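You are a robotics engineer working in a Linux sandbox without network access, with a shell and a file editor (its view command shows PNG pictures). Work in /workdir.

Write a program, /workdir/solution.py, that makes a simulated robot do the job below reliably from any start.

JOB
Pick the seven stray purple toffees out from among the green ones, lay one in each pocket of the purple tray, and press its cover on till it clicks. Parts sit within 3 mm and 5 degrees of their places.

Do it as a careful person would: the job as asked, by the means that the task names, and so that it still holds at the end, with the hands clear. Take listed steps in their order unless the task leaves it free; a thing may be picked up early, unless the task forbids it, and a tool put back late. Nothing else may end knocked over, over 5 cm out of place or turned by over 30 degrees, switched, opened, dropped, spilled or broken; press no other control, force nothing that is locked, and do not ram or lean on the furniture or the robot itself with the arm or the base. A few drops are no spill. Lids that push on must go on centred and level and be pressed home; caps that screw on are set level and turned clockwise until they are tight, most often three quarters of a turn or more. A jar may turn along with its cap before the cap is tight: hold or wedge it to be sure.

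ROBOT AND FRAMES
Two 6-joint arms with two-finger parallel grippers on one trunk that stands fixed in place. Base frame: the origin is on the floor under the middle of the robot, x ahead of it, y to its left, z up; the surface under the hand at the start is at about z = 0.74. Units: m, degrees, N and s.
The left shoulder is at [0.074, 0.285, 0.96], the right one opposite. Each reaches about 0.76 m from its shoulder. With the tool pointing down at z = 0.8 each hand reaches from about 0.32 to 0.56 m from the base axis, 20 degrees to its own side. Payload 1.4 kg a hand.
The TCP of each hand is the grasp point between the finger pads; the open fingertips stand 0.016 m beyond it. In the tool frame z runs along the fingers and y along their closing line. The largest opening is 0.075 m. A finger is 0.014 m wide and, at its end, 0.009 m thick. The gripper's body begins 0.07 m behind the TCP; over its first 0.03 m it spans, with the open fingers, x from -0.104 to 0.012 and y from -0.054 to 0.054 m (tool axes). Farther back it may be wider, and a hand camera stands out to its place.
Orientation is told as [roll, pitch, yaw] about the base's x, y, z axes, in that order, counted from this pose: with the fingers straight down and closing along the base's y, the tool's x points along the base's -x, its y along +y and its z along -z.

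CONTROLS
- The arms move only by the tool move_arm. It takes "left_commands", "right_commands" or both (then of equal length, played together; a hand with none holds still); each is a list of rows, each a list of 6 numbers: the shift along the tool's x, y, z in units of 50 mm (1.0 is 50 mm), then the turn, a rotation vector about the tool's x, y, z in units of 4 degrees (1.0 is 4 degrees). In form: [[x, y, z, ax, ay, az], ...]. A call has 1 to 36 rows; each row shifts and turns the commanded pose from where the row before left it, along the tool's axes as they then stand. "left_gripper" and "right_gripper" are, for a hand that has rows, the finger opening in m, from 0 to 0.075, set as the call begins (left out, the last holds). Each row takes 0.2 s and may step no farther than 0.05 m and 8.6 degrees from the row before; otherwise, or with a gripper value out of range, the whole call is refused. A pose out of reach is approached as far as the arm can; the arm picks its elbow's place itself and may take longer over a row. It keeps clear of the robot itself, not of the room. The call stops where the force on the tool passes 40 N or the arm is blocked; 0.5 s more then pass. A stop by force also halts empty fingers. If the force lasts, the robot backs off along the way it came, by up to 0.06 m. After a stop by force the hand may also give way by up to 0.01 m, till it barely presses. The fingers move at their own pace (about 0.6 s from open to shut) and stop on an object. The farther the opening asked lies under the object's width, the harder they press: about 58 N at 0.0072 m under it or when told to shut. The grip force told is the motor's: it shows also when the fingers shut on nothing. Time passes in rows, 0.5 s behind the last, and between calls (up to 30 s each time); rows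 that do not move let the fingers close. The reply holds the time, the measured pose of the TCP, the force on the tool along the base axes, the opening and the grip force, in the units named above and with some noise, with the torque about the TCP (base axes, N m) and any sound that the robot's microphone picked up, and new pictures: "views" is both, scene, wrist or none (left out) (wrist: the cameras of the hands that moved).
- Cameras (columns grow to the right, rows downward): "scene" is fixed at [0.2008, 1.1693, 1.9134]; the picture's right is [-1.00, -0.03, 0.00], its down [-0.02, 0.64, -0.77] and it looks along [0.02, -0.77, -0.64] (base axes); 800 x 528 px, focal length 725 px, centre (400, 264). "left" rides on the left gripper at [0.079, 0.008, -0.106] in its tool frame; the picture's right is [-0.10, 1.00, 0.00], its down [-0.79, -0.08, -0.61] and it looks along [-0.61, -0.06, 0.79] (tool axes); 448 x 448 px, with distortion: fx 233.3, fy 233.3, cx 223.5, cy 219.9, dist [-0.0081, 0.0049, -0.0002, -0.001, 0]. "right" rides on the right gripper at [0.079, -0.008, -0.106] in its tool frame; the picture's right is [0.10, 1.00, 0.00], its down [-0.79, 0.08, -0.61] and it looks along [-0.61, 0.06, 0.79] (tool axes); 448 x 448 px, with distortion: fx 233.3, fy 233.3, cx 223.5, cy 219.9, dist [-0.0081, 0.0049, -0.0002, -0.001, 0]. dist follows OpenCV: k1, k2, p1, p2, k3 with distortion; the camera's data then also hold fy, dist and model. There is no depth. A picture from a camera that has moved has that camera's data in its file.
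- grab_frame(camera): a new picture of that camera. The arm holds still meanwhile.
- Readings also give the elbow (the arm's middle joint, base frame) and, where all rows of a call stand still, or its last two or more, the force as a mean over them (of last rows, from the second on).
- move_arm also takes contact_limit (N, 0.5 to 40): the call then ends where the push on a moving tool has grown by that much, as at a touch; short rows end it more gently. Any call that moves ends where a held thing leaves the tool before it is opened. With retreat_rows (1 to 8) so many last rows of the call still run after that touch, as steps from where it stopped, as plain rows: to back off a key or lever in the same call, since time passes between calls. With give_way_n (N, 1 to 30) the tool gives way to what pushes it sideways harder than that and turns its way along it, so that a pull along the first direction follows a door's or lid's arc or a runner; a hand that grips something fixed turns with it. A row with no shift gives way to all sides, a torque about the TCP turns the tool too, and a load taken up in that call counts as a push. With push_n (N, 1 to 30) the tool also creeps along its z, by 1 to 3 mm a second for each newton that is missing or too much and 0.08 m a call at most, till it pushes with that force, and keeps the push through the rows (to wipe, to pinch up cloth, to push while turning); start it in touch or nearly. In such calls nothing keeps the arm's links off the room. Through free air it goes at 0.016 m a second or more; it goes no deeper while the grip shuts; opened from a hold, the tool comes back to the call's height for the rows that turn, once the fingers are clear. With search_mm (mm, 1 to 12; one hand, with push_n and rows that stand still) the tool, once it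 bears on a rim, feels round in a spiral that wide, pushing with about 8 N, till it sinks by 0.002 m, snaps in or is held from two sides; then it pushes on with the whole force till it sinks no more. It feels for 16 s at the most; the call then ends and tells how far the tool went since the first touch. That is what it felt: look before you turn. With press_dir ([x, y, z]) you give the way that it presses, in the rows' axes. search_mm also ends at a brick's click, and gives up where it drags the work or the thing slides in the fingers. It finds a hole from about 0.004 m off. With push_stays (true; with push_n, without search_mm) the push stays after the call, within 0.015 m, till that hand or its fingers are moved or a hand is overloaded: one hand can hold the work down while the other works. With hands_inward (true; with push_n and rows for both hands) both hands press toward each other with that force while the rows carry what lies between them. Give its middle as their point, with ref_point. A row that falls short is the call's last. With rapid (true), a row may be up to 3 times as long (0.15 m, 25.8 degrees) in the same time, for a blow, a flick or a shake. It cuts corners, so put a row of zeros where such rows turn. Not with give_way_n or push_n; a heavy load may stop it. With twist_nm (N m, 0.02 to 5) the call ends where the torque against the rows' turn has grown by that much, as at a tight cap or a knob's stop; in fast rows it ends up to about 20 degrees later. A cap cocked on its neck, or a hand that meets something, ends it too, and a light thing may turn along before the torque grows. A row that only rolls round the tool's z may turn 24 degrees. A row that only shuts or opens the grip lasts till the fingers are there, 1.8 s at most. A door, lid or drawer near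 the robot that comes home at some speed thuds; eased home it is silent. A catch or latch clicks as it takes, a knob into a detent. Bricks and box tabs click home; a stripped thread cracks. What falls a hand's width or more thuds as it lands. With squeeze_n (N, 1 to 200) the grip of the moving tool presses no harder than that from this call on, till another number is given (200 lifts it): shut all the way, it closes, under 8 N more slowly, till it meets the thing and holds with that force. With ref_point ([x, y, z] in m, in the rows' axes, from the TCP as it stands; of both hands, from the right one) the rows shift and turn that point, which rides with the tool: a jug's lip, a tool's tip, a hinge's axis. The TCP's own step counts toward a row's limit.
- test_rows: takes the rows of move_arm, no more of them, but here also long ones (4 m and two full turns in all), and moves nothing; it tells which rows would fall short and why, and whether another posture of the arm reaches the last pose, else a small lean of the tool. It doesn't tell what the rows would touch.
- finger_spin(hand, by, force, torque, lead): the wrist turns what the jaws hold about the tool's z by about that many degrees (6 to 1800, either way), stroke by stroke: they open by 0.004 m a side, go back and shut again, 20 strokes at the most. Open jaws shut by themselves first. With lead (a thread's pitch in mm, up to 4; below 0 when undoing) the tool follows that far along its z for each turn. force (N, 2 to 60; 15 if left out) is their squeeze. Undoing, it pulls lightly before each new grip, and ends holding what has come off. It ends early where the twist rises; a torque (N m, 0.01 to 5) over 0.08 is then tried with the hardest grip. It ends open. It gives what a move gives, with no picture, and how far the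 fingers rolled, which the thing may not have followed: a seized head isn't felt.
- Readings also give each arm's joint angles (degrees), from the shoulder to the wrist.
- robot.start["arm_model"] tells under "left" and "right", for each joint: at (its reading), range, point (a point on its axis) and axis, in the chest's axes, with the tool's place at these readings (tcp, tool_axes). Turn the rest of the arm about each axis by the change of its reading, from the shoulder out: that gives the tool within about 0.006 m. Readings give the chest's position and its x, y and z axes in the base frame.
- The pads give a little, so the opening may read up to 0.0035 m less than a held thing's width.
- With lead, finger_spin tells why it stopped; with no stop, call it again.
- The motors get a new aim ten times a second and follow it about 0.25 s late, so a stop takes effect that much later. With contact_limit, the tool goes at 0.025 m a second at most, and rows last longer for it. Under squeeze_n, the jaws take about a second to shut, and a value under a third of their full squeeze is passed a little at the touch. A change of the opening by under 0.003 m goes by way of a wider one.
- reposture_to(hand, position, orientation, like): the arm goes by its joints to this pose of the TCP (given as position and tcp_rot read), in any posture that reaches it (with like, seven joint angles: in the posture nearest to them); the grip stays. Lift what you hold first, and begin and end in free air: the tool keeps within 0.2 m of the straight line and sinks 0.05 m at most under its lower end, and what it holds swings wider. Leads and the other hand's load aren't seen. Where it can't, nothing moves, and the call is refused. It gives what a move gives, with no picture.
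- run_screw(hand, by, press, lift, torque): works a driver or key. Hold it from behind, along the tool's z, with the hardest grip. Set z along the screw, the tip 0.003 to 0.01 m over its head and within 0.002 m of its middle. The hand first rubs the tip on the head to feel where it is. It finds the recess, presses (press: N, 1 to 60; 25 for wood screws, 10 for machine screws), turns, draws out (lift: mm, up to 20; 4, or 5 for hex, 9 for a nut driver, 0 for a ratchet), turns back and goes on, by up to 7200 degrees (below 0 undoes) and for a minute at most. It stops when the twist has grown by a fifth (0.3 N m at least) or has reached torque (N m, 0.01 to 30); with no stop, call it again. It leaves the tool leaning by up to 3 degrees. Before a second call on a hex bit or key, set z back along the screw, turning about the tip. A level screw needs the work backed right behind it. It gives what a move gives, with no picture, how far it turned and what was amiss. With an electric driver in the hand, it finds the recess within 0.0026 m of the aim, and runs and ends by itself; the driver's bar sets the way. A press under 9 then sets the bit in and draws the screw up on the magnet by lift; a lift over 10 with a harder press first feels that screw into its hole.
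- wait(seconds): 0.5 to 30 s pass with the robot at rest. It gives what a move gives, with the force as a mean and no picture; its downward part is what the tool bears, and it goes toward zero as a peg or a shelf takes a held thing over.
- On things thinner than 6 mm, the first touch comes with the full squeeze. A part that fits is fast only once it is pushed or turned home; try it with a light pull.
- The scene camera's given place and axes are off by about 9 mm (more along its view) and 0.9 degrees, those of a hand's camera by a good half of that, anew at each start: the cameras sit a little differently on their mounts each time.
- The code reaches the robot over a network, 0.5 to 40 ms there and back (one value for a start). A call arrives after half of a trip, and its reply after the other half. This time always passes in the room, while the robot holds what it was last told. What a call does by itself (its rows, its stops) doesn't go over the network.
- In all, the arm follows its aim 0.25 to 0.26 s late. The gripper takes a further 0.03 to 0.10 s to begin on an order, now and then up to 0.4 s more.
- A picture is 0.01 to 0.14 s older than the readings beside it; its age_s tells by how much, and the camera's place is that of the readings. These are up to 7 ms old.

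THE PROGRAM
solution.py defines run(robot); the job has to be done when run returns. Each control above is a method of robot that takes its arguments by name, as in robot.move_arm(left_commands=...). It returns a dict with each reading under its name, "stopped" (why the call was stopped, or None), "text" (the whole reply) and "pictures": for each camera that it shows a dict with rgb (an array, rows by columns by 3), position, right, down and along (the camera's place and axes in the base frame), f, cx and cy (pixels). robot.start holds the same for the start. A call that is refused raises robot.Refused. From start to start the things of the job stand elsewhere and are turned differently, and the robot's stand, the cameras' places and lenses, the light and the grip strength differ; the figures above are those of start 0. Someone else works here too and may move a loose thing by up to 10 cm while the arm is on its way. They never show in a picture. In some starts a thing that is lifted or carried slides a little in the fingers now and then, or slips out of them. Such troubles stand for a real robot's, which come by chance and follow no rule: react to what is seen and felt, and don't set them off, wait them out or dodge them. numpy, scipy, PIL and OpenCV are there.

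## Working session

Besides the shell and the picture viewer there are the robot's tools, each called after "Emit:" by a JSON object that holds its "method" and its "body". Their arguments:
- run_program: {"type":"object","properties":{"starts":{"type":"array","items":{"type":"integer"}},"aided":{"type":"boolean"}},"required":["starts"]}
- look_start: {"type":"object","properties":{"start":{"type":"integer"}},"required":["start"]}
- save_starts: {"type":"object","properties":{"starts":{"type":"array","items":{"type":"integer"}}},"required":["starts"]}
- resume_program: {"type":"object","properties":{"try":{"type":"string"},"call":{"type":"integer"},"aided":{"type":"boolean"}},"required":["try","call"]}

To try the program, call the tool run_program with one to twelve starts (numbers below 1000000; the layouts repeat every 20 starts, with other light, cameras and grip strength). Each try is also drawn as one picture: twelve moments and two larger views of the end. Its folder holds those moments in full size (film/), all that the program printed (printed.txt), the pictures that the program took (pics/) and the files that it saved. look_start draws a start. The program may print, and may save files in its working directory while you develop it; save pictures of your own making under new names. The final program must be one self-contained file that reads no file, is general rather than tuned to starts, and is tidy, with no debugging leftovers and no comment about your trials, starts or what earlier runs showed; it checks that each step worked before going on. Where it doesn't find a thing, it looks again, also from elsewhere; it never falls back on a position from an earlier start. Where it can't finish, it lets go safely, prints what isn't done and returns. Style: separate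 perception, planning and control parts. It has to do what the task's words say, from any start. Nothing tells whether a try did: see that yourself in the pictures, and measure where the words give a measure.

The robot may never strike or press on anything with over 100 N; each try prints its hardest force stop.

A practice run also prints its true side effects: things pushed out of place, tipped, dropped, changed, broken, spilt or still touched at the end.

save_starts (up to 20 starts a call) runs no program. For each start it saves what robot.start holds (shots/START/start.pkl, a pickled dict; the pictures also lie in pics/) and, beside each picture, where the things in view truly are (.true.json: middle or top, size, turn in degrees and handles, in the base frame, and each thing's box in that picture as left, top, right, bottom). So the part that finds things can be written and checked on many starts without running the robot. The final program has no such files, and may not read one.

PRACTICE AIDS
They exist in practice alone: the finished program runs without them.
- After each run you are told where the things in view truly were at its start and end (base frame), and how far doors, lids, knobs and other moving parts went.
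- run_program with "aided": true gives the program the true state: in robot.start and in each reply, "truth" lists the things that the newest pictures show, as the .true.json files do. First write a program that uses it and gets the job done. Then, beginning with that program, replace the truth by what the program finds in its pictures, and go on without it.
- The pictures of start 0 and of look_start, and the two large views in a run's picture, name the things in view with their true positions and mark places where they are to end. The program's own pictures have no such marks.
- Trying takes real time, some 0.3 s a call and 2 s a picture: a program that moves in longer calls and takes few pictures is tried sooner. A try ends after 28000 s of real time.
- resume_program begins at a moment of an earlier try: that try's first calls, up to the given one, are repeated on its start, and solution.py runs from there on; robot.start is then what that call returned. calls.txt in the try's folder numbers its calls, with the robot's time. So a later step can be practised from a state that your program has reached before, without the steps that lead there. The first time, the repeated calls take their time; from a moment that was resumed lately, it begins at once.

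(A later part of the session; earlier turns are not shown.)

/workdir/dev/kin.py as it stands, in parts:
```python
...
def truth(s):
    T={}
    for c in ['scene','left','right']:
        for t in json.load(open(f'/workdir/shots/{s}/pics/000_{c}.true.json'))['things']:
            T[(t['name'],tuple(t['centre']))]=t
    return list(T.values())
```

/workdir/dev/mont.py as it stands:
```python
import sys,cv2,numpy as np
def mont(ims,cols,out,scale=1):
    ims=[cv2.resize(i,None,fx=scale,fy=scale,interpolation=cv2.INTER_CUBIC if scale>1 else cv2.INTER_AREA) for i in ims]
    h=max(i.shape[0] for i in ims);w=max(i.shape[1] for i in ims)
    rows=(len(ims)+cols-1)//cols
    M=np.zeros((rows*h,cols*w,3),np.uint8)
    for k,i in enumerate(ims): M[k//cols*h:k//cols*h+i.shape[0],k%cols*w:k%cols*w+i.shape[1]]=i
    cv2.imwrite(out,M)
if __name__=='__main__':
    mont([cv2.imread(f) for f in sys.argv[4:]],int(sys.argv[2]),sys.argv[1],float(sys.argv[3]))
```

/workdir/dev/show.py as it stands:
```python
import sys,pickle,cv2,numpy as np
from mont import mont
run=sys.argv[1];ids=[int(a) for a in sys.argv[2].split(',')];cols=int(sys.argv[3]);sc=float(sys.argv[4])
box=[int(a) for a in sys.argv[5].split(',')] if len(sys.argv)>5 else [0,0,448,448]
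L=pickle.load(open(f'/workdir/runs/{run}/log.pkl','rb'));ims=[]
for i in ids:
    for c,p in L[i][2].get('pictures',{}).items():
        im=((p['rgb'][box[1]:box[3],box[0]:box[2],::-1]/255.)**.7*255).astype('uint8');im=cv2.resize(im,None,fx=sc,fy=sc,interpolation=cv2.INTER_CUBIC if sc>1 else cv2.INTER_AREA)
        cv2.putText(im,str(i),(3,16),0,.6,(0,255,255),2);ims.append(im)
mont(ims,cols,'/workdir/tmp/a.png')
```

View /workdir/tmp/a.png

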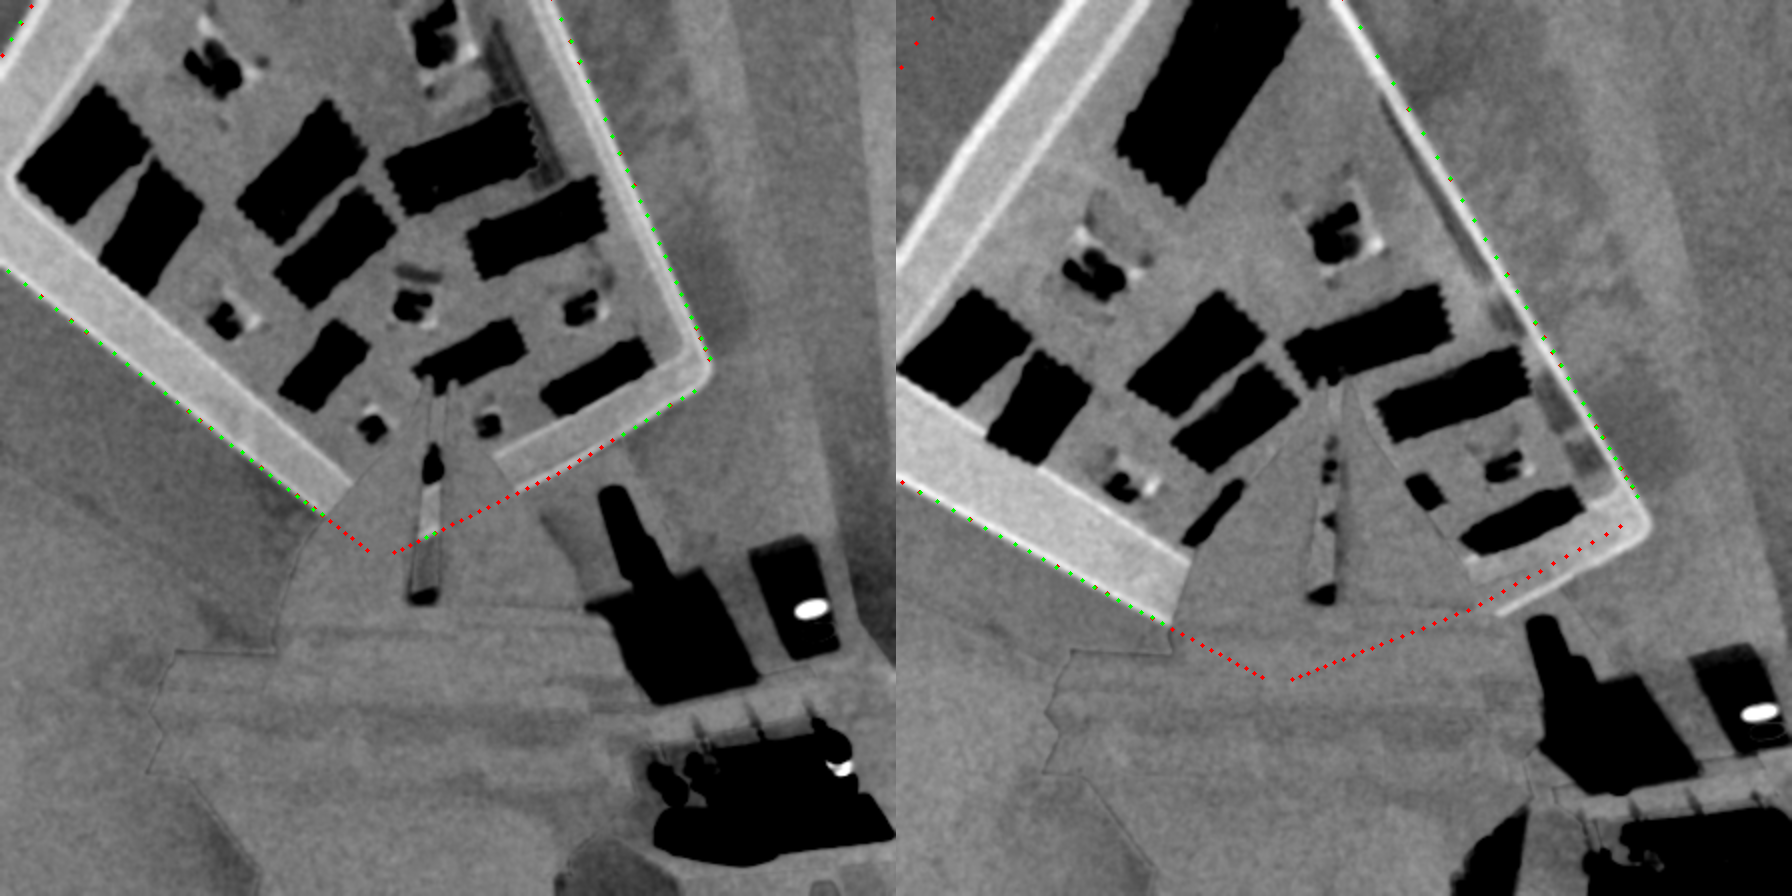

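```bash
cd /workdir; grep -n "inspect_tray" runs/013_start3/trace.txt | cut -c1-120 | head -12; grep -A9 "^72 " runs/013_start3/trace.txt | cut -c1-150; python3 dev/show.py 013_start3 72 1 3.2 40,20,400,260
```

```text
1:1 4.2 fill_tray>inspect_tray>locate_tray>look_at>work_with>swing>follow l [0.2799, 0.4031, 0.9794] [0.7, 0.4, 0.3] F[1
2:2 6.4 fill_tray>inspect_tray>locate_tray>look_at>work_with>calibrate>swing>follow r [0.4396, -0.2005, 0.9443] [0.3, -2
4:3 7.4 fill_tray>inspect_tray>locate_tray>look_at>work_with>calibrate>swing>follow r [0.4423, -0.2493, 0.9405] [-0.2, -
6:4 9.5 fill_tray>inspect_tray>locate_tray>look_at>swing>follow r [0.3209, -0.3389, 0.9105] [0.3, 14.5, -7.6] F[-2.8, 0.
8:5 11.7 fill_tray>inspect_tray>look_at>swing>follow r [0.3106, -0.3578, 0.847] [1.6, 25.0, -11.7] F[0.9, 0.6, 0.6] w0.0
52:22 41.5 fill_tray>fill_pocket>inspect_tray>look_at>swing>follow r [0.3185, -0.3583, 0.8454] [-0.5, 25.1, -12.7] F[3.8
56:23 43.1 fill_tray>fill_pocket>inspect_tray>look_at>swing>follow r [0.2961, -0.3509, 0.8914] [0.7, 15.5, -11.4] F[1.2,
105:42 69.8 fill_tray>fill_pocket>inspect_tray>look_at>swing>follow r [0.3135, -0.3627, 0.8463] [-0.1, 25.3, -13.2] F[3.
142:56 93.8 fill_tray>fill_pocket>inspect_tray>look_at>swing>follow r [0.3098, -0.3651, 0.8459] [1.2, 25.2, -13.6] F[4.3
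148:57 94.9 fill_tray>fill_pocket>inspect_tray>look_at>swing>follow r [0.3, -0.3529, 0.8923] [0.9, 14.9, -11.6] F[4.5, -
187:71 117.9 fill_tray>fill_pocket>inspect_tray>look_at>swing>follow r [0.3152, -0.3559, 0.8448] [0.8, 25.2, -11.9] F[4.
194:72 119.5 fill_tray>fill_pocket>inspect_tray>look_at>swing>follow r [0.2981, -0.352, 0.8934] [0.9, 14.9, -11.7] F[1.4
72 119.5 fill_tray>fill_pocket>inspect_tray>look_at>swing>follow r [0.2981, -0.352, 0.8934] [0.9, 14.9, -11.7] F[1.4, -0.2, -0.1] w0.0046 g0.1  
   # level match_tray [ 241.   -340.69  740.  ] -91.89 210 370 [-1.52 -5.18 -7.17] True
   # pocket 0.03 [-1.71  2.96  0.11 -0.07  0.02  0.26] 0.5
   # ['empty', 'filled', 'filled', 'filled', 'empty', 'empty', 'filled']
   # NEXT [442.7  -65.96 750.04] 2.86
73 122.9 fill_tray>fill_pocket>examine>look_at>swing>follow r [0.4468, -0.065, 0.836] [1.7, -4.7, 31.1] F[-7.7, -3.6, -0.3] w0.0046 g0.0  
   # toffees [([435, -66, 745], 0.97)]
74 127.9 fill_tray>fill_pocket>pick>swing>follow r [0.4336, -0.0632, 0.8255] [-6.0, 13.4, -88.7] F[1.9, 1.1, -1.4] w0.0418 g0.0  
   # toffee [440.96 -63.56 743.16] 2.61 0.97
75 128.9 fill_tray>fill_pocket>pick>go>follow r [0.4403, -0.0612, 0.7893] [-5.4, 13.6, -88.6] F[-4.8, -0.5, 1.5] w0.0418 g0.0  
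```

View /workdir/tmp/a.png

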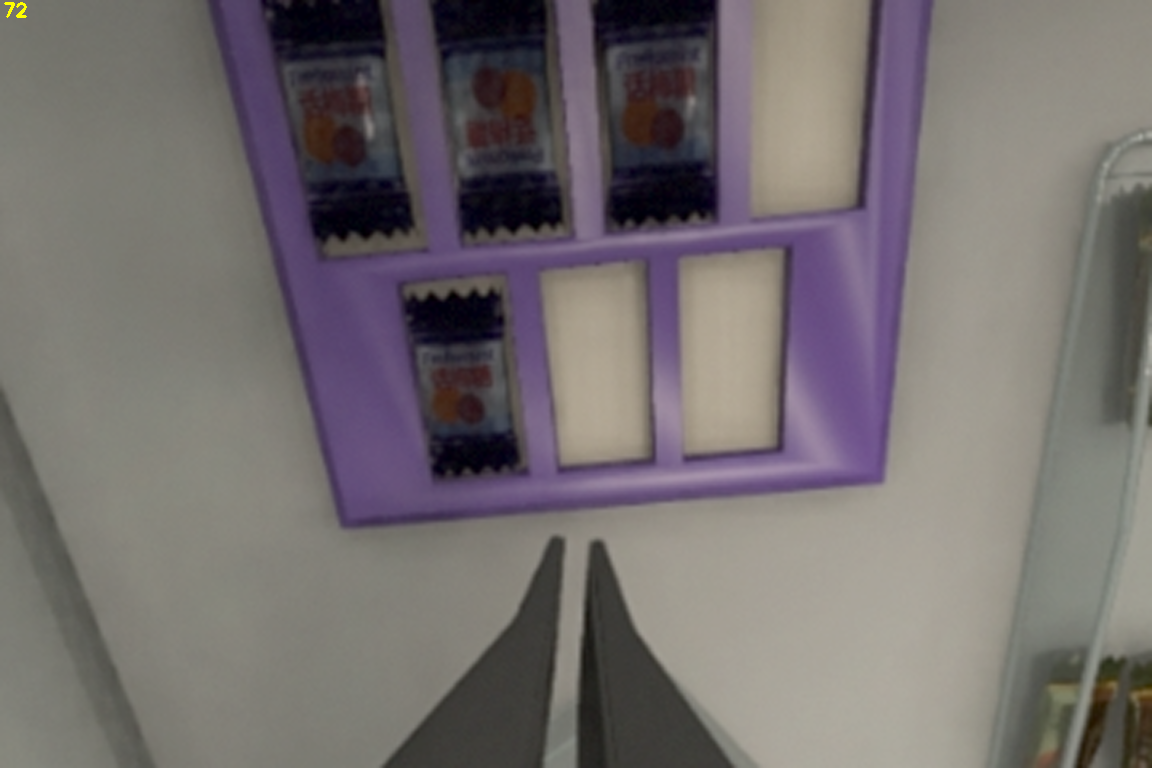

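```bash
cd /workdir; grep -n -B3 -i "force\|blocked" runs/013_start3/trace.txt | cut -c1-260 | head -50; cat runs/013_start3/printed.txt; python3 - <<'E'
import sys; sys.path.insert(0,'dev')
from kin import truth
import numpy as np
for s in range(20):
    T=truth(s); o=[]
    for t in T:
        if 'toffee' in t['name']: continue
        o.append(f"{t['name'][:14]}({t['centre'][0]:.2f},{t['centre'][1]:.2f},y{t['yaw']:.0f},t{t['foot_top_z'][1]:.2f})")
    print(s,' '.join(o))
E
```

```text
290-   # toffees [([454, -65, 752], 0.83)]
291-104 195.0 fill_tray>fill_pocket>pick>swing>follow r [0.4519, -0.0668, 0.8252] [-5.6, 14.2, -90.4] F[-4.3, -1.7, 0.4] w0.0415 g0.0  
292-   # toffee [458.13 -61.69 750.23] 0.33 0.97
293:105 196.2 fill_tray>fill_pocket>pick>go>follow r [0.4582, -0.0641, 0.8047] [-4.9, 14.8, -90.4] F[0.0, 0.6, 0.2] w0.0415 g0.1 stopped in row 2 (right hand): the force on the tool passed its limit at 40 N (the readings are from after the stop); the commanded
--
321-   # toffees [([457, -62, 751], 0.92)]
322-114 217.2 fill_tray>fill_pocket>pick>swing>follow r [0.4542, -0.0592, 0.8241] [-5.8, 14.0, -90.2] F[-5.9, -1.3, 0.7] w0.0418 g0.0  
323-   # toffee [461.37 -61.16 749.69] 0.65 0.97
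324:115 218.3 fill_tray>fill_pocket>pick>go>follow r [0.4615, -0.0572, 0.8046] [-5.0, 14.5, -90.1] F[-1.4, 0.2, 0.6] w0.0418 g0.1 stopped in row 2 (right hand): the force on the tool passed its limit at 40 N (the readings are from after the stop); the commande
--
348-   # toffees [([456, -61, 746], 0.94)]
349-123 238.1 fill_tray>fill_pocket>pick>swing>follow r [0.4547, -0.0588, 0.8263] [-5.7, 12.8, -90.3] F[0.4, 0.2, 0.8] w0.0417 g0.1  
350-   # toffee [461.85 -59.33 742.3 ] 0.81 0.94
351:124 239.3 fill_tray>fill_pocket>pick>go>follow r [0.4606, -0.0557, 0.8044] [-4.9, 13.4, -90.1] F[-0.5, -0.4, 0.3] w0.0417 g0.1 stopped in row 2 (right hand): the force on the tool passed its limit at 40 N (the readings are from after the stop); the command
--
407-   # toffees [([458, -62, 750], 0.92)]
408-142 281.6 fill_tray>fill_pocket>pick>swing>follow r [0.4562, -0.0572, 0.825] [-5.7, 14.2, -89.7] F[6.6, 1.3, -0.5] w0.0419 g0.0  
409-   # toffee [462.46 -58.69 749.92] 0.67 0.94
410:143 282.8 fill_tray>fill_pocket>pick>go>follow r [0.4621, -0.0549, 0.8045] [-4.7, 14.8, -89.9] F[0.1, 0.1, 0.3] w0.0419 g0.0 stopped in row 2 (right hand): the force on the tool passed its limit at 40 N (the readings are from after the stop); the commanded
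Trying again: the tray has moved
Trying again: the grip missed
Trying again: the hand won't settle
Trying again: the hand won't settle
Trying again: the hand won't settle
Trying again: the hand won't settle
Trying again: the hand won't settle
Trying again: the hand won't settle
Trying again: the hand won't settle
Trying again: the hand won't settle
Not done: 3 pockets lack a toffee, and the cover is off.
0 tasting tray(0.27,-0.29,y-78,t0.75) tray cover(0.48,-0.27,y-82,t0.79) low sweet bin(0.30,0.05,y-78,t0.79)
1 tasting tray(0.25,-0.24,y-88,t0.75) tray cover(0.46,-0.26,y-79,t0.79) stand post(0.29,0.38,y-90,t0.84) lollipop sign(0.39,0.34,y-90,t0.87) stand post(0.29,0.30,y-90,t0.84) parts holder(0.34,0.34,y-90,t0.76) stand base(0.32,0.56,y-90,t0.77) stand shelf(0.19,0.56,y-90,t0.76)
2 tasting tray(0.27,-0.29,y-89,t0.75) tray cover(0.51,-0.30,y129,t0.79) stand post(0.29,0.38,y-90,t0.84) lollipop sign(0.39,0.34,y-90,t0.87) stand post(0.29,0.30,y-90,t0.84) parts holder(0.34,0.34,y-90,t0.76) stand base(0.32,0.56,y-90,t0.77) stand shelf(0.19,0.56,y-90,t0.76)
3 tasting tray(0.24,-0.35,y-88,t0.75) tray cover(0.51,-0.36,y128,t0.79) low sweet bin(0.34,-0.02,y-87,t0.79)
4 tasting tray(0.24,-0.27,y-97,t0.75) tray cover(0.50,-0.30,y-143,t0.79) low sweet bin(0.32,0.05,y-90,t0.79)
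5 tasting tray(0.24,-0.30,y-79,t0.75) tray cover(0.54,-0.27,y-20,t0.79) low sweet bin(0.32,0.07,y-86,t0.79)
6 tasting tray(0.24,-0.28,y-95,t0.75) tray cover(0.46,-0.33,y172,t0.79) stand post(0.29,0.38,y-90,t0.84) lollipop sign(0.39,0.34,y-90,t0.87) stand post(0.29,0.30,y-90,t0.84) parts holder(0.34,0.34,y-90,t0.76) stand base(0.32,0.56,y-90,t0.77) stand shelf(0.19,0.56,y-90,t0.76)
7 tasting tray(0.34,-0.53,y-64,t0.75) tray cover(0.60,-0.40,y-100,t0.79) stand post(0.34,0.06,y-90,t0.84) stand post(0.34,0.12,y-90,t0.84)
8 tasting tray(0.25,-0.30,y-80,t0.75) tray cover(0.51,-0.29,y28,t0.79) low sweet bin(0.39,0.03,y-90,t0.79)
9 tasting tray(0.24,-0.23,y-94,t0.75) tray cover(0.50,-0.28,y-58,t0.79) stand post(0.29,0.38,y-90,t0.84) lollipop sign(0.39,0.34,y-90,t0.87) stand post(0.29,0.30,y-90,t0.84) parts holder(0.34,0.34,y-90,t0.76) stand base(0.32,0.56,y-90,t0.77) stand shelf(0.19,0.56,y-90,t0.76)
10 tasting tray(0.23,-0.28,y-94,t0.75) tray cover(0.53,-0.28,y6,t0.79) low sweet bin(0.34,0.04,y-84,t0.79)
11 tasting tray(0.28,-0.50,y-90,t0.75) tray cover(0.50,-0.56,y108,t0.79) stand post(0.34,0.06,y-90,t0.84) stand post(0.34,0.12,y-90,t0.84) lollipop sign(0.43,0.09,y-90,t0.87) parts holder(0.39,0.09,y-90,t0.76)
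12 tasting tray(0.28,-0.28,y-97,t0.75) tray cover(0.58,-0.27,y177,t0.79) low sweet bin(0.32,0.06,y-92,t0.79)
13 tasting tray(0.25,-0.29,y-77,t0.75) tray cover(0.51,-0.28,y-42,t0.79) low sweet bin(0.28,0.05,y-85,t0.79)
14 tasting tray(0.27,-0.29,y-79,t0.75) tray cover(0.52,-0.30,y40,t0.79) low sweet bin(0.33,0.02,y-90,t0.79)
15 tasting tray(0.29,-0.29,y-88,t0.75) tray cover(0.55,-0.26,y-154,t0.79) low sweet bin(0.35,0.05,y-86,t0.79)
16 tasting tray(0.24,-0.27,y-88,t0.75) tray cover(0.44,-0.31,y-98,t0.79) low sweet bin(0.31,0.03,y-87,t0.79)
17 tasting tray(0.24,-0.26,y-91,t0.75) tray cover(0.46,-0.30,y-114,t0.79) low sweet bin(0.30,0.04,y-87,t0.79)
18 tasting tray(0.26,-0.30,y-97,t0.75) tray cover(0.51,-0.26,y-12,t0.79) low sweet bin(0.37,0.07,y-93,t0.79)
19 tasting tray(0.26,-0.28,y-104,t0.75) tray cover(0.50,-0.28,y157,t0.79) stand post(0.29,0.38,y-90,t0.84) lollipop sign(0.39,0.34,y-90,t0.87) stand post(0.29,0.30,y-90,t0.84) parts holder(0.34,0.34,y-90,t0.76) stand base(0.32,0.56,y-90,t0.77) stand shelf(0.19,0.56,y-90,t0.76)
```

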